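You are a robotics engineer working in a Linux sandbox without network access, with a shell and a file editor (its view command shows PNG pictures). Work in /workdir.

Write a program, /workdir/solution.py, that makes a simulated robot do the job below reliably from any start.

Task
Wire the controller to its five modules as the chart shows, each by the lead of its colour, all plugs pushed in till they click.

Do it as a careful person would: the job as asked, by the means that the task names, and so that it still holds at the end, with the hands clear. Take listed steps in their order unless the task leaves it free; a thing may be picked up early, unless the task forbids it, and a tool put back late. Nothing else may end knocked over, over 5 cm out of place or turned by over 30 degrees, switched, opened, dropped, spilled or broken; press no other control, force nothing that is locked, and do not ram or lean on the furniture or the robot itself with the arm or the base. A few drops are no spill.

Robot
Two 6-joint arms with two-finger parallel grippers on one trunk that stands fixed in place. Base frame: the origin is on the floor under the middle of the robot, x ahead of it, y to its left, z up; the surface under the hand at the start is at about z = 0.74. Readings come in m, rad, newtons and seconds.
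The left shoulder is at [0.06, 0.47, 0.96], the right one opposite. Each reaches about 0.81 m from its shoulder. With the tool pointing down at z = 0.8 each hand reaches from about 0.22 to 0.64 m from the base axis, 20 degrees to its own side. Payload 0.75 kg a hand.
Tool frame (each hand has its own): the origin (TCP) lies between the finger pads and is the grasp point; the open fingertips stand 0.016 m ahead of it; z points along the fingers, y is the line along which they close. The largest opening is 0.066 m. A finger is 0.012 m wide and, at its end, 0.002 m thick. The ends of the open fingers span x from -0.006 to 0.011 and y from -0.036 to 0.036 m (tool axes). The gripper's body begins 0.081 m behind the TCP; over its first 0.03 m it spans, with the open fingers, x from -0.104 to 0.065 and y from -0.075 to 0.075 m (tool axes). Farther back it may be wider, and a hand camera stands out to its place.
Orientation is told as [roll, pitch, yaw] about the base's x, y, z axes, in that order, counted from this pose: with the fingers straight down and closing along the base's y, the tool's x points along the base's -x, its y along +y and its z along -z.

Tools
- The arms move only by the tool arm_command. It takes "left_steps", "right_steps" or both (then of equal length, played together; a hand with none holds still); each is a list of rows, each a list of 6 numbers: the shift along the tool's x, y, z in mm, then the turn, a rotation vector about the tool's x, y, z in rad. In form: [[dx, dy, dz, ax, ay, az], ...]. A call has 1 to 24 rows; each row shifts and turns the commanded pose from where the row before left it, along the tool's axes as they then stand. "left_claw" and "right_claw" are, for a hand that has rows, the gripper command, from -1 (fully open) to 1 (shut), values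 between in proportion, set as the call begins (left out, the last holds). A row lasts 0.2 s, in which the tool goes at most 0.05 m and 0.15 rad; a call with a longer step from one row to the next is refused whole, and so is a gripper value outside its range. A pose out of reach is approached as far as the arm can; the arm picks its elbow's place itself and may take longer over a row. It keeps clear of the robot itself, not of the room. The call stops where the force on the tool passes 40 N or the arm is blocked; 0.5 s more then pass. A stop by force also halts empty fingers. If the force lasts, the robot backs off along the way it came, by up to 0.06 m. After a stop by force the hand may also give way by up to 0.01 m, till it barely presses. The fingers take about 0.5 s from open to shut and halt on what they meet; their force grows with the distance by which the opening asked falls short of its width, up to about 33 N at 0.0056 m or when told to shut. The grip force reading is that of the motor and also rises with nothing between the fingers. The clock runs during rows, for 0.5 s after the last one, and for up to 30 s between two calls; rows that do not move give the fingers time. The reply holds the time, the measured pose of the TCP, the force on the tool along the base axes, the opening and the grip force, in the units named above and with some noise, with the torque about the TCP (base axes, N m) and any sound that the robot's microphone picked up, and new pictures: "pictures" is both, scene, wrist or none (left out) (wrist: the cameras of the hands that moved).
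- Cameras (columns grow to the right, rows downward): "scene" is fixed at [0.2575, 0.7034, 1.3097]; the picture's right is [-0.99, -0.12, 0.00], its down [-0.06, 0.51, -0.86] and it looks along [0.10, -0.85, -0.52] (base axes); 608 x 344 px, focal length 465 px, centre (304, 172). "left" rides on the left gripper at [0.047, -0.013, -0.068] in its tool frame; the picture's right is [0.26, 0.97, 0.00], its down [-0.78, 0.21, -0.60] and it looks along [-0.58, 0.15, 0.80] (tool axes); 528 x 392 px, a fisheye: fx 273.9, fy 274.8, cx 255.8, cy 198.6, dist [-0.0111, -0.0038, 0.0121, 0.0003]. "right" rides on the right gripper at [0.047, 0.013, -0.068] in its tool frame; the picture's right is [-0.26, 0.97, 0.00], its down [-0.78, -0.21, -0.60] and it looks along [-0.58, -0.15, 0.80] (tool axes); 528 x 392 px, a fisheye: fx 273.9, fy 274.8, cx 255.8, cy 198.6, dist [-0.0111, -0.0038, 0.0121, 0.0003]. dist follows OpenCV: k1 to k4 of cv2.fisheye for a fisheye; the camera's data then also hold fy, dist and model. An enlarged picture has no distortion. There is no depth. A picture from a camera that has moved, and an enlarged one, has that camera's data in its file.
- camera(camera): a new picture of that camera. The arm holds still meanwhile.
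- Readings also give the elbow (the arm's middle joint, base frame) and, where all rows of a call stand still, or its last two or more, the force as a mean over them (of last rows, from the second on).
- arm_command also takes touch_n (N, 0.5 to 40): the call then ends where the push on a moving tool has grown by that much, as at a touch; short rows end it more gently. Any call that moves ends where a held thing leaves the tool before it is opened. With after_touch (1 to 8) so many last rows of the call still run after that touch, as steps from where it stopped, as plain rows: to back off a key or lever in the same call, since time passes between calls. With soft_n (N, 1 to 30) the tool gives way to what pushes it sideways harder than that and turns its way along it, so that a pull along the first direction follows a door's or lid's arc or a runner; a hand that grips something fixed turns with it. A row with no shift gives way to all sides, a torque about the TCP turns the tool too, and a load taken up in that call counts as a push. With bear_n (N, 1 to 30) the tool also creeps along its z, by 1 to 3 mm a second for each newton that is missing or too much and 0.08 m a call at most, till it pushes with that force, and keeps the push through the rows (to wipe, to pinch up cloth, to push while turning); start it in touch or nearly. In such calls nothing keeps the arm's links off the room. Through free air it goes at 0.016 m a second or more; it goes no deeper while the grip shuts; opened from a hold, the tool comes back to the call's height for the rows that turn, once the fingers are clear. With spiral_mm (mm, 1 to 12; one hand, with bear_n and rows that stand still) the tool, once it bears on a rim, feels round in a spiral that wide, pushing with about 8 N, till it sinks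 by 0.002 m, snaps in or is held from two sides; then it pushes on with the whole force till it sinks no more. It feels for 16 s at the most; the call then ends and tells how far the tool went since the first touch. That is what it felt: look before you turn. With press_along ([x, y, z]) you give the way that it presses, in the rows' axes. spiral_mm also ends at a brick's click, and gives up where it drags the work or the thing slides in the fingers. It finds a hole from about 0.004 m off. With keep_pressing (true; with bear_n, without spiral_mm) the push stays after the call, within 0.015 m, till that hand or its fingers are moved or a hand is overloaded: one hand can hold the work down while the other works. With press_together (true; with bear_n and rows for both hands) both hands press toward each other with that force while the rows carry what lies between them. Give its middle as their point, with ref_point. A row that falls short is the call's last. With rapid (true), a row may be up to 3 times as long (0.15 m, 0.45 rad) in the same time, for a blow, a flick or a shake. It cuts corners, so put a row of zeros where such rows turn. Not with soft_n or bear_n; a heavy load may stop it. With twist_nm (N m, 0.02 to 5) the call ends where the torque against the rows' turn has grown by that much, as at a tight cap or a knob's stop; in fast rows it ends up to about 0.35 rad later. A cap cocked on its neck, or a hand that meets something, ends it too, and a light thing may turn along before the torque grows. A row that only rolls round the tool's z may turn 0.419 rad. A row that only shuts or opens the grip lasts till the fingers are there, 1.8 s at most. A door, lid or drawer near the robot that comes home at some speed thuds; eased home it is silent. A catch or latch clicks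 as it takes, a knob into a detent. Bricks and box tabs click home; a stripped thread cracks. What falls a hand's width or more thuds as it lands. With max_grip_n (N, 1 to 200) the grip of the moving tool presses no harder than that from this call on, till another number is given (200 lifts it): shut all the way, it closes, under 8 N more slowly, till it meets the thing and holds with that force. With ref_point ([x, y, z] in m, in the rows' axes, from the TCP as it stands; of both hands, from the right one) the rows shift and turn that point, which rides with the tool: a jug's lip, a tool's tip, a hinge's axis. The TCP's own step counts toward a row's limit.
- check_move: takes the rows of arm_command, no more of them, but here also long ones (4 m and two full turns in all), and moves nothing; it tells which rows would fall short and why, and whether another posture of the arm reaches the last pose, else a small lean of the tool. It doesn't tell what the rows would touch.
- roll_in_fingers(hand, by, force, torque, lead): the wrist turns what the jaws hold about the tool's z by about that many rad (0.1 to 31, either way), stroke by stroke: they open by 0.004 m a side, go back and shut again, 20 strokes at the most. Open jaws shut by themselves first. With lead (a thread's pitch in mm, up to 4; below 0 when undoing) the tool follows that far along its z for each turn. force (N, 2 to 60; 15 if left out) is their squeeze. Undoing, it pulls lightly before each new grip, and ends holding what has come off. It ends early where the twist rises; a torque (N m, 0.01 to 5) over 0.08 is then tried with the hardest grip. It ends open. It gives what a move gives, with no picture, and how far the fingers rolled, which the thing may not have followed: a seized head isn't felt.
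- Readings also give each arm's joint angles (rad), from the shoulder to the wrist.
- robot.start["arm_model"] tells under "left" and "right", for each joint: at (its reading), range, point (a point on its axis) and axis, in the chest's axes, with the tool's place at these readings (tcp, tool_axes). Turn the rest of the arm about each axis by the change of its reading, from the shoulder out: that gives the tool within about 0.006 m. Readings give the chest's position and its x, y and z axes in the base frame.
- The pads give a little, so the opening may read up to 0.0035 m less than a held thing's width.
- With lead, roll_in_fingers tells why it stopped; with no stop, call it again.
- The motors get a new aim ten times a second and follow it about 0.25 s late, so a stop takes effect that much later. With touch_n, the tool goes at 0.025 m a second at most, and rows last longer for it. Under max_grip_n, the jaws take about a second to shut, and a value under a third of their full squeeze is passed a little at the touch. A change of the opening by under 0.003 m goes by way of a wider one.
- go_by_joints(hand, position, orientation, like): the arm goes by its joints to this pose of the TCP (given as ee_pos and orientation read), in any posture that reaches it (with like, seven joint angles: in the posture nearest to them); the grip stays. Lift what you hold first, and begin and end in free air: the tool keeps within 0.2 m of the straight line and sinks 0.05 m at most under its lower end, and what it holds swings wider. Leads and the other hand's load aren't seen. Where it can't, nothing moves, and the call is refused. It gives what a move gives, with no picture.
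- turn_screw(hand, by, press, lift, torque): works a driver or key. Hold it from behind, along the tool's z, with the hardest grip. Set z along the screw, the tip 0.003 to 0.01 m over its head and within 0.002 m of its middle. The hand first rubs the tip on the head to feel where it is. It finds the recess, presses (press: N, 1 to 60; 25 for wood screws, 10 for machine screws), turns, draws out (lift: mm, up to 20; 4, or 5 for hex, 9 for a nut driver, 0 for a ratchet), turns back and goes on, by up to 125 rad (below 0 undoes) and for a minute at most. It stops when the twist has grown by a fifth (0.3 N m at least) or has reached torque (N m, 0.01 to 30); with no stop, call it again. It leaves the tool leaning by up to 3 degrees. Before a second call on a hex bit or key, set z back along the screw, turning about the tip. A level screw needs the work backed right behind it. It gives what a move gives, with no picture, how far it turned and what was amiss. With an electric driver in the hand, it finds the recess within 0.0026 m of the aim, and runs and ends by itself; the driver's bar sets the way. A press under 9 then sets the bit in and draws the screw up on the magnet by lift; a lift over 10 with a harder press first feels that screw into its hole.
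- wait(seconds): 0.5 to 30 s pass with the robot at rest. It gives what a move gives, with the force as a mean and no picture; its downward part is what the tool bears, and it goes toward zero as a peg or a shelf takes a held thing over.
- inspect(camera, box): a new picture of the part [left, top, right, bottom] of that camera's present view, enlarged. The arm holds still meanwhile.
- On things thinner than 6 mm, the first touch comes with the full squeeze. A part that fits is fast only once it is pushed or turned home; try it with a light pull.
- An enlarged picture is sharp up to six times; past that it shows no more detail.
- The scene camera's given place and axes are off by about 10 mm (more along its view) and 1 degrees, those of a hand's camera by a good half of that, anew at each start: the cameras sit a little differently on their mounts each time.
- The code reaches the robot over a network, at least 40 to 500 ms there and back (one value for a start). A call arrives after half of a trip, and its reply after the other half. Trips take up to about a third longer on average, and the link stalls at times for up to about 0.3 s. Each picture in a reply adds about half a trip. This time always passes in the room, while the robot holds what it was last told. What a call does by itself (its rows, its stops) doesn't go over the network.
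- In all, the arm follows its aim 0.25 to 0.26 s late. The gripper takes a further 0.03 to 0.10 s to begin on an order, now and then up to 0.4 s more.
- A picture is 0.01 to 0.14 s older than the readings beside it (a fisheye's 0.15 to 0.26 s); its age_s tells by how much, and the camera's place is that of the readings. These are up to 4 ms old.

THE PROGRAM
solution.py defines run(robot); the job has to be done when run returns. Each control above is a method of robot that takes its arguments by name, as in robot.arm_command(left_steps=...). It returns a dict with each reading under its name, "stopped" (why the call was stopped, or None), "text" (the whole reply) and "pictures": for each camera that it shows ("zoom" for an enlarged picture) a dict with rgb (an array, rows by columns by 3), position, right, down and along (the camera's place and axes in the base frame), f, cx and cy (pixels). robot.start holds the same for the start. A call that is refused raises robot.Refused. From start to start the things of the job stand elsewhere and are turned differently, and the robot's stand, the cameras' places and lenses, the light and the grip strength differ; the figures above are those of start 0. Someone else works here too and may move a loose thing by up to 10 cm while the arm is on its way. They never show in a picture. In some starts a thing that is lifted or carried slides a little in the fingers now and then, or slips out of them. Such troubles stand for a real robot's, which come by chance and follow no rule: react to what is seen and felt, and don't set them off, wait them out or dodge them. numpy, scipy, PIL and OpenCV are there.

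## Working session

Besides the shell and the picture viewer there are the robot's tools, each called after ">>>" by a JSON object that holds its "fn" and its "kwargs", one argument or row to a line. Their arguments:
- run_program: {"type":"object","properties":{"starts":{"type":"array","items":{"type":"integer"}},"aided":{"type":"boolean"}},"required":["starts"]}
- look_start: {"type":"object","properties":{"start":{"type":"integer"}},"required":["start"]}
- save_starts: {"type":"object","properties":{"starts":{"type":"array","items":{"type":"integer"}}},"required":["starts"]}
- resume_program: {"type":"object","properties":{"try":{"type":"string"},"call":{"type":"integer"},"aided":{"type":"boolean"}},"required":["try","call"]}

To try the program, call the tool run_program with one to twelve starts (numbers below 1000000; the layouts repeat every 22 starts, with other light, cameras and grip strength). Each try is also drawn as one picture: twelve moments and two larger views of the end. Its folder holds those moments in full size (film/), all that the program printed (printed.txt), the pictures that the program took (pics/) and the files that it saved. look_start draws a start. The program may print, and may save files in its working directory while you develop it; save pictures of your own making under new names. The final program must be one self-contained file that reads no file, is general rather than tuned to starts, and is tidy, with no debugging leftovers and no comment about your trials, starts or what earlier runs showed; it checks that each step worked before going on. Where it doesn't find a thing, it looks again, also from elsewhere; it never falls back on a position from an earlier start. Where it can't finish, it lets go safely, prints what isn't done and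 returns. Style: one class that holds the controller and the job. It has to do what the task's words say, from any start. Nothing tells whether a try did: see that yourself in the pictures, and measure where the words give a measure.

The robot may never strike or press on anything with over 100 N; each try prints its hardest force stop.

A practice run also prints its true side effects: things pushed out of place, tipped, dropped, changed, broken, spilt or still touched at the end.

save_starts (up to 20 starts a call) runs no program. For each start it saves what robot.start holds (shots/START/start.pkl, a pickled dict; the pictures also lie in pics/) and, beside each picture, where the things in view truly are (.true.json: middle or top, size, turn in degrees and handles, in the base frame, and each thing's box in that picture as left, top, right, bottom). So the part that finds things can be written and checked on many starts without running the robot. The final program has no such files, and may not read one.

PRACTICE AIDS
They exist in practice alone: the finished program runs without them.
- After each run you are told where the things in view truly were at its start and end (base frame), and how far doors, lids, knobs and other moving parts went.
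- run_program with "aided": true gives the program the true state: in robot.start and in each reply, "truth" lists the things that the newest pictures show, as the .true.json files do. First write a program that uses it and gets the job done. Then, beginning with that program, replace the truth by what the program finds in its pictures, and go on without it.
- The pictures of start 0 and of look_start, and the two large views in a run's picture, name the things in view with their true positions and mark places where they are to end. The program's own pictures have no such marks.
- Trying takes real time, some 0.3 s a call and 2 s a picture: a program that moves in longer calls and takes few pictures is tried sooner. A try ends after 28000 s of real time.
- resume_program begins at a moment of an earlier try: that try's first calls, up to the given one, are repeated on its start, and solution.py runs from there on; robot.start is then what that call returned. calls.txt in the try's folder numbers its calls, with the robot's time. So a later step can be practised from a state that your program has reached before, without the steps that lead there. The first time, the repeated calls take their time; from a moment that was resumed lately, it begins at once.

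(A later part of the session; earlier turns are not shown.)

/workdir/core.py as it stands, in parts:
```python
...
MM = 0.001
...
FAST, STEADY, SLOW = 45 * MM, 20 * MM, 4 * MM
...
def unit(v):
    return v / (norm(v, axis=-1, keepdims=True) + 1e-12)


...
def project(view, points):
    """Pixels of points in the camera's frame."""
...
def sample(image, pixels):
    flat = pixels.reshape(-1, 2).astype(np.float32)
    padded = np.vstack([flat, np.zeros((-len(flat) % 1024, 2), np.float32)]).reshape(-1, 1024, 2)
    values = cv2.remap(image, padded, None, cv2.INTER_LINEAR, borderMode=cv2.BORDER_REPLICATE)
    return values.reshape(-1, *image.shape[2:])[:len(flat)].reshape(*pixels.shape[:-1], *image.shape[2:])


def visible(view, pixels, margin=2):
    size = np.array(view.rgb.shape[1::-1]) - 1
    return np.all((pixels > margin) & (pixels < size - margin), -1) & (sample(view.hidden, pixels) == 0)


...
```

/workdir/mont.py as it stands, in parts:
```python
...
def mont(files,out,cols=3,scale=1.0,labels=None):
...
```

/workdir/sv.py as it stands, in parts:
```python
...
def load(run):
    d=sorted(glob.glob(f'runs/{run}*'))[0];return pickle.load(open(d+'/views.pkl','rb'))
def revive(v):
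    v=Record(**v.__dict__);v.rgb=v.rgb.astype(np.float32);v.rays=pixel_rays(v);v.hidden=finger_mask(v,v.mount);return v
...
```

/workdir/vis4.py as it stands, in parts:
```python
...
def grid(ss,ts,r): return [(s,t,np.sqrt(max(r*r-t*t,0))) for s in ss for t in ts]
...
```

>>> {"fn": "run_program", "kwargs": {
  "starts": [1,2,7,8,12,13]
}}

```text
start 1: the program ran to its end; ended at 755 s after 411 calls; force stops 0; side effects: none; picture: runs/023_start1/film.png
truly, at the start (base frame, m): green lead middle [0.325, 0.248, 0.743]; green plug middle [0.442, 0.254, 0.747], turned -107.0 degrees; green plug middle [0.426, 0.202, 0.747], turned -107.0 degrees; white lead middle [0.341, 0.014, 0.743]; white plug middle [0.452, 0.044, 0.747], turned -88.0 degrees; white plug middle [0.453, -0.01, 0.747], turned -88.0 degrees; black lead middle [0.378, -0.131, 0.743]; black plug middle [0.466, -0.056, 0.747], turned -63.0 degrees; black plug middle [0.49, -0.104, 0.747], turned -63.0 degrees; yellow lead middle [0.27, 0.353, 0.743]; yellow plug middle [0.383, 0.333, 0.747], turned -114.0 degrees; yellow plug middle [0.362, 0.283, 0.747], turned -114.0 degrees; red lead middle [0.359, 0.168, 0.743]; red plug middle [0.472, 0.145, 0.747], turned -115.0 degrees; red plug middle [0.449, 0.096, 0.747], turned -115.0 degrees; divider disc middle [0.348, -0.28, 0.747], turned -90.0 degrees
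truly, at the end (base frame, m): green lead middle [0.325, 0.248, 0.743]; green plug middle [0.442, 0.254, 0.747], turned -107.0 degrees; green plug middle [0.426, 0.202, 0.747], turned -107.0 degrees; white lead middle [0.352, -0.032, 0.752]; white plug middle [0.23, 0.009, 0.748], turned 19.0 degrees; white plug middle [0.506, -0.008, 0.78], turned -87.0 degrees; black lead middle [0.379, -0.131, 0.743]; black plug middle [0.466, -0.056, 0.748], turned -63.0 degrees; black plug middle [0.49, -0.104, 0.748], turned -63.0 degrees; yellow lead middle [0.27, 0.353, 0.743]; yellow plug middle [0.383, 0.333, 0.747], turned -114.0 degrees; yellow plug middle [0.362, 0.283, 0.747], turned -114.0 degrees; red lead middle [0.359, 0.168, 0.743]; red plug middle [0.472, 0.145, 0.747], turned -115.0 degrees; red plug middle [0.449, 0.096, 0.747], turned -115.0 degrees; lamp core middle [0.343, -0.355, 0.752], turned -90.0 degrees
in work
    getattr(self, kind)(self.arms[k])
    ~~~~~~~~~~~~~~~~~~~^^^^^^^^^^^^^^
  File "solution.py", line 1422, in pushes
    plug = self.grab(arm, colours, tilt); colours = [plug.colour]
  File "solution.py", line 1398, in grab
    raise KeyError('nothing to grab')
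KeyError: 'nothing to grab'

seated 0 {'snap': 10, 'pop': 9} setbacks 0 840s

start 2: the program ran to its end; ended at 484 s after 252 calls; force stops 0; side effects: none; picture: runs/023_start2/film.png
truly, at the start (base frame, m): green lead middle [0.264, 0.183, 0.743]; green plug middle [0.379, 0.187, 0.747], turned -102.0 degrees; green plug middle [0.368, 0.134, 0.747], turned -102.0 degrees; white lead middle [0.302, -0.094, 0.743]; white plug middle [0.386, -0.015, 0.747], turned -60.0 degrees; white plug middle [0.413, -0.063, 0.747], turned -60.0 degrees; black lead middle [0.38, -0.191, 0.743]; black plug middle [0.492, -0.165, 0.747], turned -91.0 degrees; black plug middle [0.492, -0.22, 0.747], turned -91.0 degrees; yellow lead middle [0.379, 0.315, 0.743]; yellow plug middle [0.492, 0.294, 0.747], turned -115.0 degrees; yellow plug middle [0.47, 0.244, 0.747], turned -115.0 degrees; red lead middle [0.345, 0.047, 0.743]; red plug middle [0.46, 0.059, 0.747], turned -98.0 degrees; red plug middle [0.452, 0.005, 0.747], turned -98.0 degrees; top cover middle [0.433, -0.305, 0.747], turned -90.0 degrees
truly, at the end (base frame, m): green lead middle [0.264, 0.183, 0.743]; green plug middle [0.379, 0.187, 0.747], turned -102.0 degrees; green plug middle [0.368, 0.134, 0.747], turned -102.0 degrees; white lead middle [0.298, -0.092, 0.743]; white plug middle [0.371, -0.001, 0.747], turned -59.0 degrees; white plug middle [0.413, -0.064, 0.748], turned -61.0 degrees; black lead middle [0.38, -0.191, 0.743]; black plug middle [0.492, -0.165, 0.747], turned -91.0 degrees; black plug middle [0.492, -0.22, 0.747], turned -91.0 degrees; yellow lead middle [0.379, 0.315, 0.743]; yellow plug middle [0.492, 0.294, 0.747], turned -115.0 degrees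; yellow plug middle [0.47, 0.244, 0.747], turned -115.0 degrees; red lead middle [0.375, -0.059, 0.766]; red plug middle [0.505, 0.011, 0.781], turned 92.0 degrees; red plug middle [0.288, -0.044, 0.748], turned -32.0 degrees; lamp core middle [0.343, -0.405, 0.752], turned -90.0 degrees
in work
    getattr(self, kind)(self.arms[k])
    ~~~~~~~~~~~~~~~~~~~^^^^^^^^^^^^^^
  File "solution.py", line 1422, in pushes
    plug = self.grab(arm, colours, tilt); colours = [plug.colour]
  File "solution.py", line 1398, in grab
    raise KeyError('nothing to grab')
KeyError: 'nothing to grab'

seated 0 {'snap': 3, 'pop': 2} setbacks 0 555s

start 7: the program ran to its end; ended at 1131 s after 708 calls; force stops 0; side effects: none; picture: runs/023_start7/film.png
truly, at the start (base frame, m): green lead middle [0.358, 0.079, 0.743]; green plug middle [0.455, 0.142, 0.747], turned -71.0 degrees; green plug middle [0.473, 0.091, 0.747], turned -71.0 degrees; white lead middle [0.353, -0.097, 0.743]; white plug middle [0.466, -0.071, 0.747], turned -88.0 degrees; white plug middle [0.463, -0.119, 0.747], turned -97.0 degrees; black lead middle [0.345, -0.156, 0.744]; black plug middle [0.455, -0.189, 0.747], turned -114.0 degrees; black plug middle [0.43, -0.231, 0.747], turned -120.0 degrees; yellow lead middle [0.296, 0.163, 0.743]; yellow plug middle [0.369, 0.252, 0.747], turned -53.0 degrees; yellow plug middle [0.401, 0.208, 0.747], turned -53.0 degrees; red lead middle [0.328, -0.008, 0.743]; red plug middle [0.441, 0.017, 0.747], turned -91.0 degrees; red plug middle [0.439, -0.037, 0.747], turned -91.0 degrees; top cover middle [0.433, -0.355, 0.747], turned -90.0 degrees
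truly, at the end (base frame, m): green lead middle [0.358, 0.08, 0.743]; green plug middle [0.455, 0.142, 0.747], turned -71.0 degrees; green plug middle [0.473, 0.091, 0.747], turned -71.0 degrees; white lead middle [0.353, -0.097, 0.743]; white plug middle [0.466, -0.071, 0.748], turned -87.0 degrees; white plug middle [0.464, -0.119, 0.748], turned -94.0 degrees; black lead middle [0.343, -0.159, 0.744]; black plug middle [0.456, -0.188, 0.748], turned -113.0 degrees; black plug middle [0.43, -0.23, 0.748], turned -120.0 degrees; yellow lead middle [0.296, 0.163, 0.743]; yellow plug middle [0.369, 0.252, 0.747], turned -53.0 degrees; yellow plug middle [0.401, 0.208, 0.747], turned -53.0 degrees; red lead middle [0.351, -0.026, 0.753]; red plug middle [0.214, -0.022, 0.748], turned 58.0 degrees; red plug middle [0.504, -0.04, 0.781], turned -86.0 degrees; divider disc middle [0.348, -0.38, 0.747], turned -90.0 degrees
seated 0 {'snap': 8, 'pop': 7} setbacks 0 1221s

start 8: the program ran to its end; ended at 741 s after 434 calls; force stops 0; side effects: none; picture: runs/023_start8/film.png
truly, at the start (base frame, m): green lead middle [0.278, 0.063, 0.743]; green plug middle [0.391, 0.084, 0.747], turned -93.0 degrees; green plug middle [0.388, 0.03, 0.747], turned -93.0 degrees; white lead middle [0.317, -0.172, 0.743]; white plug middle [0.425, -0.132, 0.747], turned -84.0 degrees; white plug middle [0.431, -0.186, 0.747], turned -84.0 degrees; black lead middle [0.306, -0.27, 0.743]; black plug middle [0.421, -0.266, 0.747], turned -102.0 degrees; black plug middle [0.41, -0.319, 0.747], turned -102.0 degrees; yellow lead middle [0.287, 0.229, 0.743]; yellow plug middle [0.402, 0.222, 0.747], turned -107.0 degrees; yellow plug middle [0.386,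 0.17, 0.747], turned -107.0 degrees; red lead middle [0.364, -0.05, 0.743]; red plug middle [0.47, -0.005, 0.747], turned -81.0 degrees; red plug middle [0.478, -0.058, 0.747], turned -81.0 degrees; top cover middle [0.433, -0.405, 0.747], turned -90.0 degrees
truly, at the end (base frame, m): green lead middle [0.398, 0.049, 0.766]; green plug middle [0.503, 0.029, 0.779], turned -90.0 degrees; green plug middle [0.491, 0.068, 0.748], turned -135.0 degrees; white lead middle [0.317, -0.172, 0.743]; white plug middle [0.425, -0.132, 0.747], turned -84.0 degrees; white plug middle [0.431, -0.186, 0.747], turned -84.0 degrees; black lead middle [0.306, -0.27, 0.743]; black plug middle [0.421, -0.266, 0.747], turned -102.0 degrees; black plug middle [0.41, -0.319, 0.747], turned -102.0 degrees; yellow lead middle [0.287, 0.229, 0.743]; yellow plug middle [0.402, 0.222, 0.747], turned -107.0 degrees; yellow plug middle [0.386, 0.171, 0.748], turned -107.0 degrees; red lead middle [0.364, -0.05, 0.743]; red plug middle [0.47, -0.005, 0.747], turned -81.0 degrees; red plug middle [0.478, -0.058, 0.747], turned -81.0 degrees; divider disc middle [0.348, -0.43, 0.747], turned -90.0 degrees
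in work
    getattr(self, kind)(self.arms[k])
    ~~~~~~~~~~~~~~~~~~~^^^^^^^^^^^^^^
  File "solution.py", line 1422, in pushes
    plug = self.grab(arm, colours, tilt); colours = [plug.colour]
  File "solution.py", line 1398, in grab
    raise KeyError('nothing to grab')
KeyError: 'nothing to grab'

seated 0 {'snap': 7, 'pop': 6} setbacks 0 802s

start 12: the program ran to its end; ended at 1156 s after 617 calls; force stops 0; side effects: none; picture: runs/023_start12/film.png
truly, at the start (base frame, m): green lead middle [0.28, 0.081, 0.743]; green plug middle [0.394, 0.097, 0.747], turned -96.0 degrees; green plug middle [0.388, 0.043, 0.747], turned -96.0 degrees; white lead middle [0.277, -0.102, 0.745]; white plug middle [0.389, -0.125, 0.747], turned -114.0 degrees; white plug middle [0.366, -0.174, 0.747], turned -115.0 degrees; black lead middle [0.355, -0.323, 0.743]; black plug middle [0.443, -0.249, 0.747], turned -64.0 degrees; black plug middle [0.467, -0.298, 0.747], turned -64.0 degrees; yellow lead middle [0.304, 0.231, 0.743]; yellow plug middle [0.412, 0.189, 0.747], turned -125.0 degrees; yellow plug middle [0.38, 0.145, 0.747], turned -125.0 degrees; red lead middle [0.357, -0.078, 0.743]; red plug middle [0.459, -0.026, 0.747], turned -76.0 degrees; red plug middle [0.472, -0.078, 0.747], turned -76.0 degrees; divider disc middle [0.348, -0.43, 0.747], turned -90.0 degrees
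truly, at the end (base frame, m): green lead middle [0.28, 0.081, 0.743]; green plug middle [0.394, 0.097, 0.748], turned -96.0 degrees; green plug middle [0.388, 0.043, 0.748], turned -96.0 degrees; white lead middle [0.275, -0.104, 0.743]; white plug middle [0.388, -0.125, 0.748], turned -108.0 degrees; white plug middle [0.367, -0.172, 0.748], turned -115.0 degrees; black lead middle [0.355, -0.323, 0.743]; black plug middle [0.443, -0.249, 0.747], turned -64.0 degrees; black plug middle [0.467, -0.298, 0.747], turned -64.0 degrees; yellow lead middle [0.304, 0.231, 0.743]; yellow plug middle [0.412, 0.189, 0.747], turned -125.0 degrees; yellow plug middle [0.38, 0.145, 0.747], turned -125.0 degrees; red lead middle [0.376, 0.069, 0.76]; red plug middle [0.508, 0.03, 0.783], turned 90.0 degrees; red plug middle [0.349, -0.006, 0.748], turned -151.0 degrees; top cover middle [0.433, -0.405, 0.747], turned -90.0 degrees
seated 1 {'snap': 15, 'pop': 14} setbacks 0 1238s

start 13: the program ran to its end; ended at 1002 s after 651 calls; force stops 0; side effects: none; picture: runs/023_start13/film.png
truly, at the start (base frame, m): green lead middle [0.307, 0.147, 0.744]; green plug middle [0.42, 0.143, 0.747], turned -109.0 degrees; green plug middle [0.409, 0.086, 0.747], turned -104.0 degrees; white lead middle [0.308, -0.143, 0.746]; white plug middle [0.41, -0.105, 0.747], turned 115.0 degrees; white plug middle [0.416, -0.153, 0.748], turned 79.0 degrees; black lead middle [0.342, -0.191, 0.743]; black plug middle [0.455, -0.17, 0.747], turned -93.0 degrees; black plug middle [0.452, -0.224, 0.747], turned -93.0 degrees; yellow lead middle [0.316, 0.213, 0.743]; yellow plug middle [0.404, 0.285, 0.747], turned -63.0 degrees; yellow plug middle [0.43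, 0.237, 0.747], turned -65.0 degrees; red lead middle [0.352, -0.029, 0.743]; red plug middle [0.453, 0.026, 0.747], turned -74.0 degrees; red plug middle [0.466, -0.026, 0.747], turned -79.0 degrees; top cover middle [0.433, -0.355, 0.747], turned -90.0 degrees
truly, at the end (base frame, m): green lead middle [0.307, 0.147, 0.744]; green plug middle [0.42, 0.143, 0.748], turned -109.0 degrees; green plug middle [0.409, 0.089, 0.748], turned -104.0 degrees; white lead middle [0.308, -0.143, 0.746]; white plug middle [0.41, -0.105, 0.747], turned 115.0 degrees; white plug middle [0.416, -0.153, 0.748], turned 79.0 degrees; black lead middle [0.342, -0.191, 0.743]; black plug middle [0.455, -0.17, 0.747], turned -93.0 degrees; black plug middle [0.452, -0.224, 0.747], turned -93.0 degrees; yellow lead middle [0.316, 0.213, 0.743]; yellow plug middle [0.404, 0.285, 0.747], turned -63.0 degrees; yellow plug middle [0.43, 0.236, 0.747], turned -65.0 degrees; red lead middle [0.357, 0.07, 0.756]; red plug middle [0.508, 0.04, 0.782], turned -92.0 degrees; red plug middle [0.352, 0.012, 0.748], turned -77.0 degrees; divider disc middle [0.348, -0.38, 0.747], turned -90.0 degrees
seated 1 {'snap': 20, 'pop': 19} setbacks 0 1220s
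```

```bash
cd /workdir; python3 ps4.py 023 | cut -c1-220; grep -h "SETBACK" runs/023_*/log.txt | cut -d']' -f2 | cut -c1-70 | sort | uniq -c; cat > fr10.py <<'E'
import pickle,glob,sys,numpy as np
from core import *
np.set_printoptions(precision=2,suppress=True,linewidth=170)
for f in sorted(glob.glob(f'runs/{sys.argv[1]}_*/glides.pkl')):
    G=[g for g in pickle.load(open(f,'rb')) if g['pace']<=SLOW and not g['push'] and g['held']]
    L=np.array([g['left'][:3] for g in G])*1000
    print(f[5:-11],len(G),np.sqrt((np.clip(L,-4,4)**2).mean(0)),np.mean(norm(L,axis=1)<1).round(2),np.mean(norm(L[:,1:],axis=1)<1.5).round(2),np.std([g['lag'] for g in G],0)*1000)
E
python3 fr10.py 023
```

```text
('roll', '0') 25 first 22 ok 23 moveoff 12
('roll', '12') 28 first 25 ok 25 moveoff 12
('roll', '24') 15 first 15 ok 15 moveoff 1
('run', '1') 10 first 10 ok 10 moveoff 2
('run', '12') 16 first 14 ok 15 moveoff 10
('run', '13') 20 first 20 ok 20 moveoff 5
('run', '2') 5 first 3 ok 3 moveoff 2
('run', '7') 9 first 8 ok 8 moveoff 2
('run', '8') 8 first 7 ok 7 moveoff 4
('tilt', '20') 32 first 30 ok 31 moveoff 16
('tilt', '28') 36 first 32 ok 32 moveoff 9
('yaw', '0.6') 68 first 62 ok 63 moveoff 25
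Counter({' the plug is not where it was seen': 22, ' the plug does not sit in the fingers as ': 10, '': 3, ' stopped in row 8 (left hand): the held t': 3, ' a cable has caught on the plug': 3, ' the fingers did not close
12 6 OUT1 20 0 0.6 OK 2 1,2,-1 1,3,-4
12 33 IN2 28 12 0.6  stopped in row 6 (right hand): the arm w 1 2,2,-1 3,2,-1 3,2,-1 3,1,-1 3,-0,-1
2 17 OUT3 28 0 0.6  the plug does not sit in the fingers as  0 
2 36 OUT3 28 12 0.6  a cable has caught on the plug 0 
7 27 OUT2 28 0 0.6  the socket is not in sight 0 
8 16 IN1 20 12 0.6  a cable has caught on the plug 0 
      5  SETBACK a cable has caught on the plug
      1  SETBACK stopped in row 6 (left hand): the held thing left the tool; t
      1  SETBACK stopped in row 6 (right hand): the arm was blocked; the comma
      1  SETBACK stopped in row 7 (right hand): the held thing left the tool; 
      3  SETBACK stopped in row 8 (left hand): the held thing left the tool; t
      1  SETBACK stopped in row 8 (right hand): the held thing left the tool; 
      1  SETBACK the fingers did not close on the plug alone
     11  SETBACK the plug does not sit in the fingers as it should
     22  SETBACK the plug is not where it was seen
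      1  SETBACK the socket is not in sight
023_start1 30 [1.38 0.78 1.16] 0.33 0.67 [1.24 1.87 3.66 2.54 1.67 3.57 0.22 0.24 0.33 0.18 0.09 0.33]
023_start12 81 [1.1  1.51 1.9 ] 0.2 0.58 [1.53 2.49 2.39 3.07 2.27 3.15 0.2  0.75 0.57 0.16 0.14 0.27]
023_start13 60 [0.7  1.2  1.34] 0.33 0.83 [1.35 2.01 5.21 3.55 2.94 3.63 0.24 0.39 0.48 0.21 0.15 0.28]
023_start2 18 [1.89 1.76 2.19] 0.17 0.44 [1.09 1.48 2.79 2.33 1.73 2.94 0.11 0.23 0.27 0.18 0.34 0.1 ]
023_start7 28 [0.93 1.72 1.83] 0.29 0.61 [0.89 2.23 4.6  2.1  3.02 2.25 0.11 0.25 0.38 0.1  0.12 0.23]
023_start8 40 [0.75 1.16 2.08] 0.18 0.48 [0.73 2.97 4.54 3.01 1.86 3.15 0.11 0.23 0.52 0.14 0.27 0.11]
```

```bash
cd /workdir; for s in 1 2 7 8 12 13; do echo == $s; grep -E "SETBACK|in hand failed" runs/023_start$s/log.txt | cut -c1-110 | sed 's/SETBACK//' | awk '{$1="";$2="";print}' | head -24 | tr '\n' ';'; echo; done; grep -A12 "v33\] TRIAL" runs/023_start12/log.txt | cut -c1-150; grep -B12 "was blocked" runs/023_start12/log.txt | head -14| cut -c1-220
```

```text
== 1
  v25] in hand failed [13, 14, 12, 15, 16, 7] 0.0133;  v25] the plug does not sit in the fingers as it should;  v31] the fingers did not close on the plug alone;  v68] in hand failed [10, 13, 10, 11, 12, 7] 0.0133;  v68] the plug does not sit in the fingers as it should;  v85] in hand failed [2, 3, 4, 5, 1, 5] 0.0;  v85] the plug does not sit in the fingers as it should;
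== 2
  v17] stopped in row 8 (left hand): the held thing left the tool; the commanded pose is now th;  v26] in hand failed [11, 9, 12, 13, 14, 13] 0.0133;  v26] the plug does not sit in the fingers as it should;  v41] in hand failed [23, 24, 23, 20, 15, 14] 0.0133;  v41] a cable has caught on the plug;  v52] stopped in row 8 (left hand): the held thing left the tool; the commanded pose is now t;
== 7
  v34] the socket is not in sight;  v57] in hand failed [12, 7, 11, 3, 7, 10] 0.0134;  v57] the plug does not sit in the fingers as it should;  v74] stopped in row 8 (right hand): the held thing left the tool; the commanded pose is now;  v79] the plug is not where it was seen;  v84] the plug is not where it was seen;  v89] the plug is not where it was seen;  v94] the plug is not where it was seen;  v99] the plug is not where it was seen;  v104] the plug is not where it was seen;  v109] the plug is not where it was seen;  v114] the plug is not where it was seen;  v119] the plug is not where it was seen;  v124] the plug is not where it was seen;  v129] the plug is not where it was seen;  v134] the plug is not where it was seen;  v139] the plug is not where it was seen;  v144] the plug is not where it was seen;  v149] the plug is not where it was seen;  v154] the plug is not where it was seen;  v159] the plug is not where it was seen;  v164] the plug is not where it was seen;  v169] the plug is not where it was seen;  v174] the plug is not where it was seen;
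== 8
  v21] in hand failed [22, 22, 18, 20, 10, 15] 0.0134;  v21] a cable has caught on the plug;  v33] in hand failed [9, 9, 5, 14, 12, 12] 0.0136;  v33] the plug does not sit in the fingers as it should;  v40] in hand failed [23, 22, 23, 11, 14, 16] 0.0135;  v40] a cable has caught on the plug;  v47] in hand failed [29, 29, 29, 29, 12, 11] 0.0134;  v47] a cable has caught on the plug;  v80] stopped in row 8 (left hand): the held thing left the tool; the commanded pose is now t;  v87] in hand failed [27, 27, 27, 27, 15, 14] 0.0137;  v87] a cable has caught on the plug;  v94] stopped in row 6 (left hand): the held thing left the tool; the commanded pose is now t;
== 12
  v39] stopped in row 6 (right hand): the arm was blocked; the commanded pose is now the measu;  v53] in hand failed [7, 7, 6, 10, 7, 8] 0.0135;  v53] the plug does not sit in the fingers as it should;  v72] in hand failed [7, 5, 7, 14, 9, 8] 0.0133;  v72] the plug does not sit in the fingers as it should;  v110] stopped in row 7 (right hand): the held thing left the tool; the commanded pose is no;
== 13
  v18] in hand failed [11, 7, 10, 13, 11, 9] 0.0133;  v18] the plug does not sit in the fingers as it should;  v45] in hand failed [12, 15, 12, 17, 15, 9] 0.0133;  v45] the plug does not sit in the fingers as it should;  v93] in hand failed [13, 14, 11, 18, 17, 10] 0.0135;  v93] the plug does not sit in the fingers as it should;
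[153 280s v33] TRIAL IN2 28 12 0.6
[159 290s v34]    closed 0.0134
[160 292s v34] HEARD pop
[162 294s v35]   INSERT IN2 12
[165 299s v36]    sight 114 0.94 [-0.4 -0.3 -1.2]
[166 299s v37]    line tip [-20.4   2.9  -1.7] corr [-0.2 -0.1 -0.4] hole 9 36 held [-2.   0.4 16.8] 41 21
[168 303s v38]    line tip [-3.7  0.1 -4.9] corr [-0.1 -0.  -0.2] NOHOLE held [-3.   0.5 16.7] 54 24
[172 309s v39]    line tip [-2.9 -0.5  0.1] corr [-0.2 -0.  -0.2] NOHOLE held [-3.3  0.4 17. ] 55 21
[173 312s v39]    push [ 2.5  1.8 -0.8] [ 0.4  0.2 -0. ] F [-6.3, -7.7, 2.8]
[174 314s v39]    push [ 3.  2. -1.] [-0.1  0.1  0.4] F [-0.8, 7.6, -5.3]
[175 317s v39]    push [ 3.1  1.7 -0.8] [-0.2  0.   0.6] F [-2.6, 7.1, -6.7]
[176 319s v39]    push [ 3.1  0.7 -0.9] [0.2 0.2 0.5] F [-4.4, 8.2, -7.5]
[177 321s v39]    push [ 3.1 -0.2 -0.9] [-0.1  0.4  0.4] F [-10.9, 2.8, -6.5]
[160 292s v34] HEARD pop
[162 294s v35]   INSERT IN2 12
[165 299s v36]    sight 114 0.94 [-0.4 -0.3 -1.2]
[166 299s v37]    line tip [-20.4   2.9  -1.7] corr [-0.2 -0.1 -0.4] hole 9 36 held [-2.   0.4 16.8] 41 21
[168 303s v38]    line tip [-3.7  0.1 -4.9] corr [-0.1 -0.  -0.2] NOHOLE held [-3.   0.5 16.7] 54 24
[172 309s v39]    line tip [-2.9 -0.5  0.1] corr [-0.2 -0.  -0.2] NOHOLE held [-3.3  0.4 17. ] 55 21
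[173 312s v39]    push [ 2.5  1.8 -0.8] [ 0.4  0.2 -0. ] F [-6.3, -7.7, 2.8]
[174 314s v39]    push [ 3.  2. -1.] [-0.1  0.1  0.4] F [-0.8, 7.6, -5.3]
[175 317s v39]    push [ 3.1  1.7 -0.8] [-0.2  0.   0.6] F [-2.6, 7.1, -6.7]
[176 319s v39]    push [ 3.1  0.7 -0.9] [0.2 0.2 0.5] F [-4.4, 8.2, -7.5]
[177 321s v39]    push [ 3.1 -0.2 -0.9] [-0.1  0.4  0.4] F [-10.9, 2.8, -6.5]
[178 323s v39]    push [ 3.4 -0.2 -0.7] [0.2 0.4 0.2] F [-16.2, 1.7, -8.4]
[179 325s v39] STOP stopped in row 6 (right hand): the arm was blocked; the commanded pose is now the measured one []
[179 325s v39] SETBACK stopped in row 6 (right hand): the arm was blocked; the commanded pose is now the measured one
```

```bash
cd /workdir; cat sv.py | head -40; grep -A6 "v74\] SETBACK" runs/023_start7/log.txt | cut -c1-330; python3 sv.py 023_start7 57,73,74,76,77,79 3 0.8
```

```text
# python3 sv.py run n1,n2,... [cols] [scale] [raw]
import sys,pickle,glob,mont,numpy as np,cv2
from core import *
def load(run):
    d=sorted(glob.glob(f'runs/{run}*'))[0];return pickle.load(open(d+'/views.pkl','rb'))
def revive(v):
    v=Record(**v.__dict__);v.rgb=v.rgb.astype(np.float32);v.rays=pixel_rays(v);v.hidden=finger_mask(v,v.mount);return v
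def draw(v,raw=False):
    im=np.ascontiguousarray(v.rgb[:,:,::-1]).astype(np.uint8)
    if raw: return im
    plugs=[n for n in v.notes if n[0]=='plug']
    if 'survey' not in v.tag: plugs=sorted(plugs,key=lambda n:-n[2])[:1]
    else: plugs=[n for n in plugs if n[2]>25]
    for n in plugs:
        seen=inv(n[4])@n[1]
        for p,o in zip(project(v,plug_outline(seen)[0][:,0]),n[3]): cv2.circle(im,tuple(int(x) for x in np.round(p)),1 if 'survey' not in v.tag else 0,(0,255,0) if o else (0,0,255),-1)
        p=project(v,apply(seen,PIN_TIP));cv2.drawMarker(im,tuple(int(x) for x in np.round(p)),(255,0,255),0,7)
    for n in [n for n in v.notes if n[0]=='faces'][-1:]:
        for p,o in zip(project(v,apply(inv(n[1]),face_edges()[0][:,0])),n[3]):
            if abs(p).max()<2000: cv2.circle(im,tuple(int(x) for x in np.round(p)),1 if 'survey' not in v.tag else 0,(255,255,0) if o else (0,0,255),-1)
    return im
if __name__=='__main__':
    V,arms=load(sys.argv[1]);ns=[]
    for t in sys.argv[2].split(','):
        a=t.split('-');ns+=list(range(int(a[0]),int(a[-1])+1))
    cols=int(sys.argv[3]) if len(sys.argv)>3 else 4;sc=float(sys.argv[4]) if len(sys.argv)>4 else 0.8
    mont.mont([np.ascontiguousarray(draw(V[n-1],len(sys.argv)>5)[::-1,::-1]) for n in ns],'tmp/m.png',cols,sc,[V[n-1].tag for n in ns])
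[353 547s v74] SETBACK stopped in row 8 (right hand): the held thing left the tool; the commanded pose is now the measured one
[356 552s v74] TRIAL OUT3 28 24 0.6
[358 554s v75]    learn right False 51 1.0 [0.6 0.1 1.8] [ 0.   0.3 -0.1]
[365 566s v78]    learn left False 51 1.0 [ 1.2 -0.  -0.3] [-0.  -0.1 -0. ]
[365 566s v78] SURVEY b(-92,-270,7 yaw -30)0.95 b(-67,-227,7 yaw -23)0.93 g(-68,102,7 yaw 19)1.02 g(-50,51,7 yaw 19)1.02 r(-77,-104,9 yaw -31)0.58 r(-188,-53,7 yaw 53)0.56 w(-57,-111,8 yaw 2)1.01 w(-59,-159,8 yaw -3)0.97 y(-154,213,7 yaw 38)1.03 y(-122,169,7 yaw 37)1.01
[365 566s v78]   pick right 28
[369 573s v79] SETBACK the plug is not where it was seen
```

View /workdir/tmp/m.png

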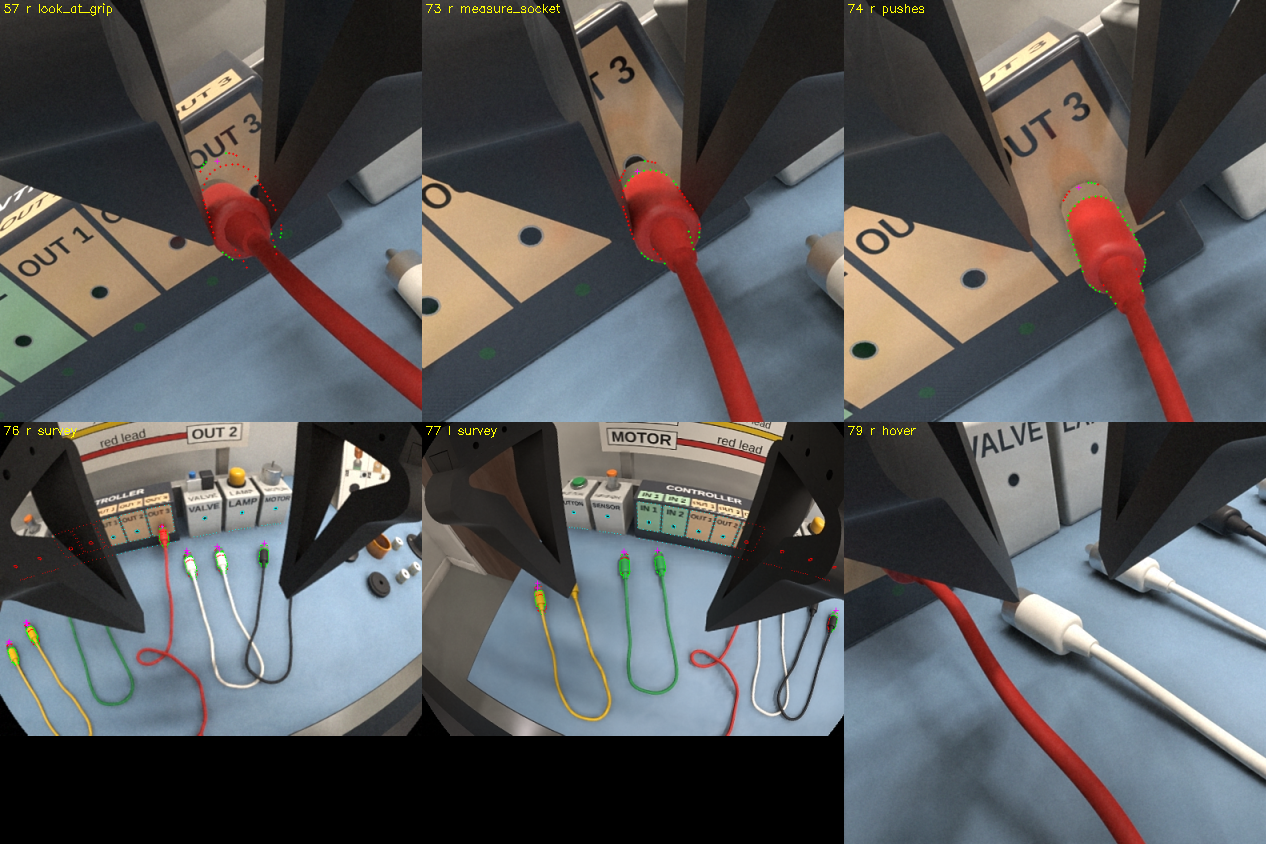

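```bash
cd /workdir; python3 sv.py 023_start8 21,40,47,87 4 0.7; cp tmp/m.png tmp/a.png; python3 sv.py 023_start2 41,26,18,19 4 0.7; python3 -c "
import cv2,numpy as np
a,b=cv2.imread('tmp/a.png'),cv2.imread('tmp/m.png');w=max(a.shape[1],b.shape[1])
cv2.imwrite('tmp/m.png',np.vstack([np.pad(i,((0,0),(0,w-i.shape[1]),(0,0))) for i in (a,b)]))"; cat t32.py | head -30
```

```text
import pickle,numpy as np
from core import *
class R: pass
r=R();r.start=pickle.load(open('shots/0/start.pkl','rb'));w=Wiring(r)
for a in w.arms: a.errors[9:]=[-0.523,0,-0.74]
a=w.arms[0]
for x in (-0.2,-0.15,-0.1,-0.06):
  for z in (0.14,0.2,0.31,0.44,0.51):
    out=[]
    for y in (-0.25,-0.2,-0.15,-0.1,-0.05,0,0.1,0.2,0.3,0.4):
        t=aloft(a,np.array([x,y,z]))
        out.append('   --   ' if t is None else f'{np.degrees(np.arctan2(t[1,2],t[0,2])):4.0f}/{np.degrees(np.arccos(-t[2,2])):3.0f}')
    print(x,z,' '.join(out))
for y in (-0.05,-0.03,-0.01,0.01,0.03,0.05,0.1):
    print(y,[None if (q:=posture(a,pose(turn(r_*X),[-0.015,y,0.04])@inv(grip_frame(t)),0.1)) is None else round(q[2],2) for t in (16,20,28) for r_ in (0,-0.2)])
```

View /workdir/tmp/m.png

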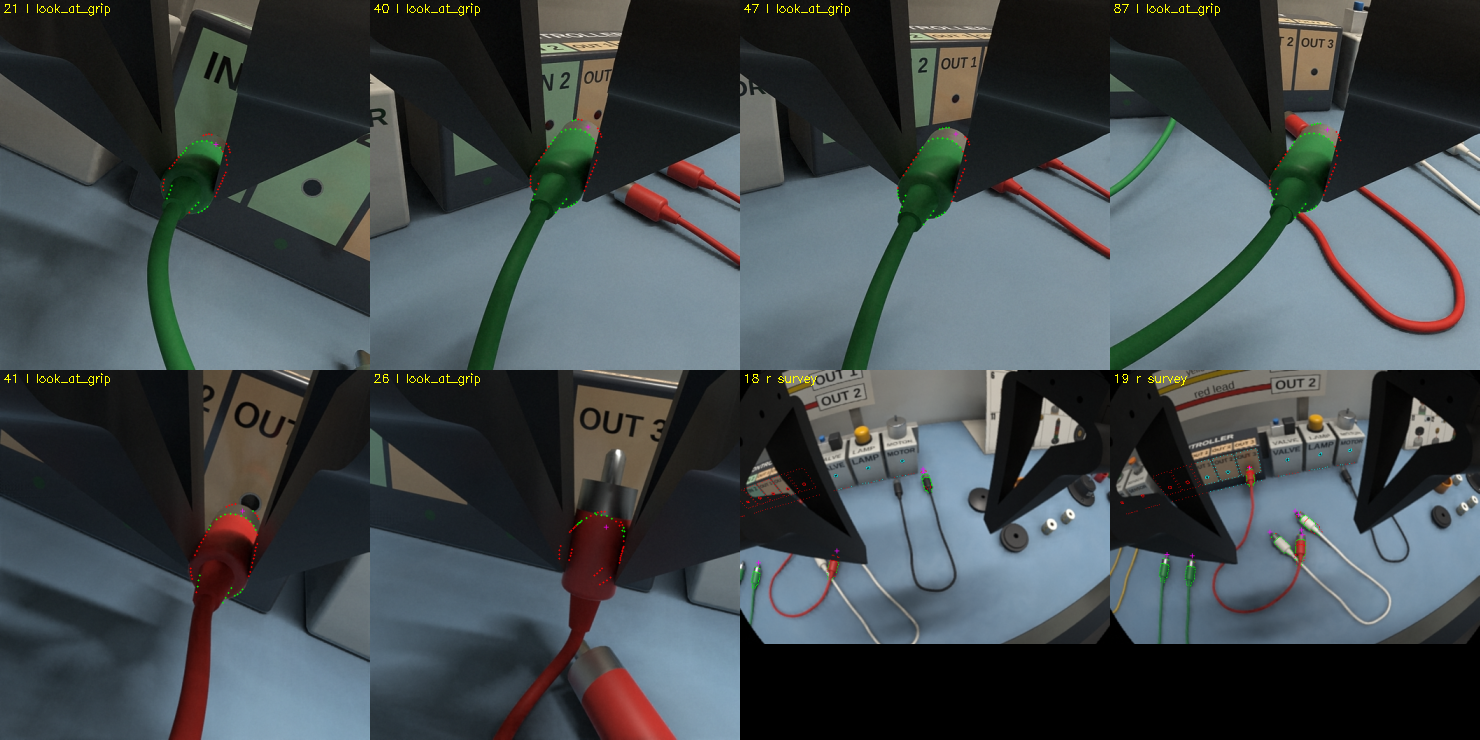

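```bash
cd /workdir; cat > t33.py <<'E'
import pickle,glob,numpy as np,cv2,mont
from core import *
from sv import revive
from multiprocessing import Pool
def co(view, frame, half=0.9, dil=1):
    s, angle = (grid.reshape(-1, 1) for grid in np.meshgrid(np.arange(-13, 4.1), np.linspace(-half, half, 13)))
    centre, axis = (inv(view.camera) @ frame)[:3, [3, 0]].T
    facing = unit(axis * (centre @ axis) - centre)
    pixels = project(view, centre + (s * axis + 7.3 * (np.cos(angle) * facing + np.sin(angle) * np.cross(axis, facing))) * MM)
    h=view.hidden;view.hidden=cv2.dilate(h,np.ones((dil,dil)))
    rgb = sample(cv2.GaussianBlur(view.rgb, (0, 0), 2), pixels)[visible(view, pixels)] + 4
    view.hidden=h
    usual = np.median(rgb, 0)
    return np.mean((norm(unit(rgb) - unit(usual), axis=1) > 0.3) | (abs(np.log(rgb.sum(1) / usual.sum())) > 1.3))
def go(f):
    out=[]
    for v in pickle.load(open(f,'rb'))[0]:
        if any(t in v.tag for t in ('pick','look_at_grip','measure_socket')) and v.opening<0.02:
            P=[n for n in v.notes if n[0]=='plug']
            if not P: continue
            n=max(P,key=lambda n:n[2])
            if n[2]<12: continue
            w=revive(v);w.camera=n[4]
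            r=(co(w,n[1]),co(w,n[1],0.6),co(w,n[1],0.8,13))
            out.append((r,f[5:-10]+' '+v.tag.split()[0],v.rgb[120:480,120:480].astype(np.uint8) if max(r)>0.04 else None))
    return out
if __name__=='__main__':
    R=[x for o in Pool(4).map(go,sorted(glob.glob('runs/01[4-9]_*/views.pkl')+glob.glob('runs/02*/views.pkl'))) for x in o]
    pickle.dump(R,open('tmp/co.pkl','wb'));A=np.array([r[0] for r in R]);print(len(R),(A>0.08).sum(0),(A>0.04).sum(0))
    T=sorted([r for r in R if max(r[0])>0.06],key=lambda r:-r[0][2])[:40]
    mont.mont([np.ascontiguousarray(r[2][::-1,::-1,::-1]) for r in T],'tmp/m.png',8,0.52,['%.2f %.2f %.2f'%r[0] for r in T])
E
OMP_NUM_THREADS=1 python3 t33.py
```

```text
1395 [22 12  5] [96 58 10]
```

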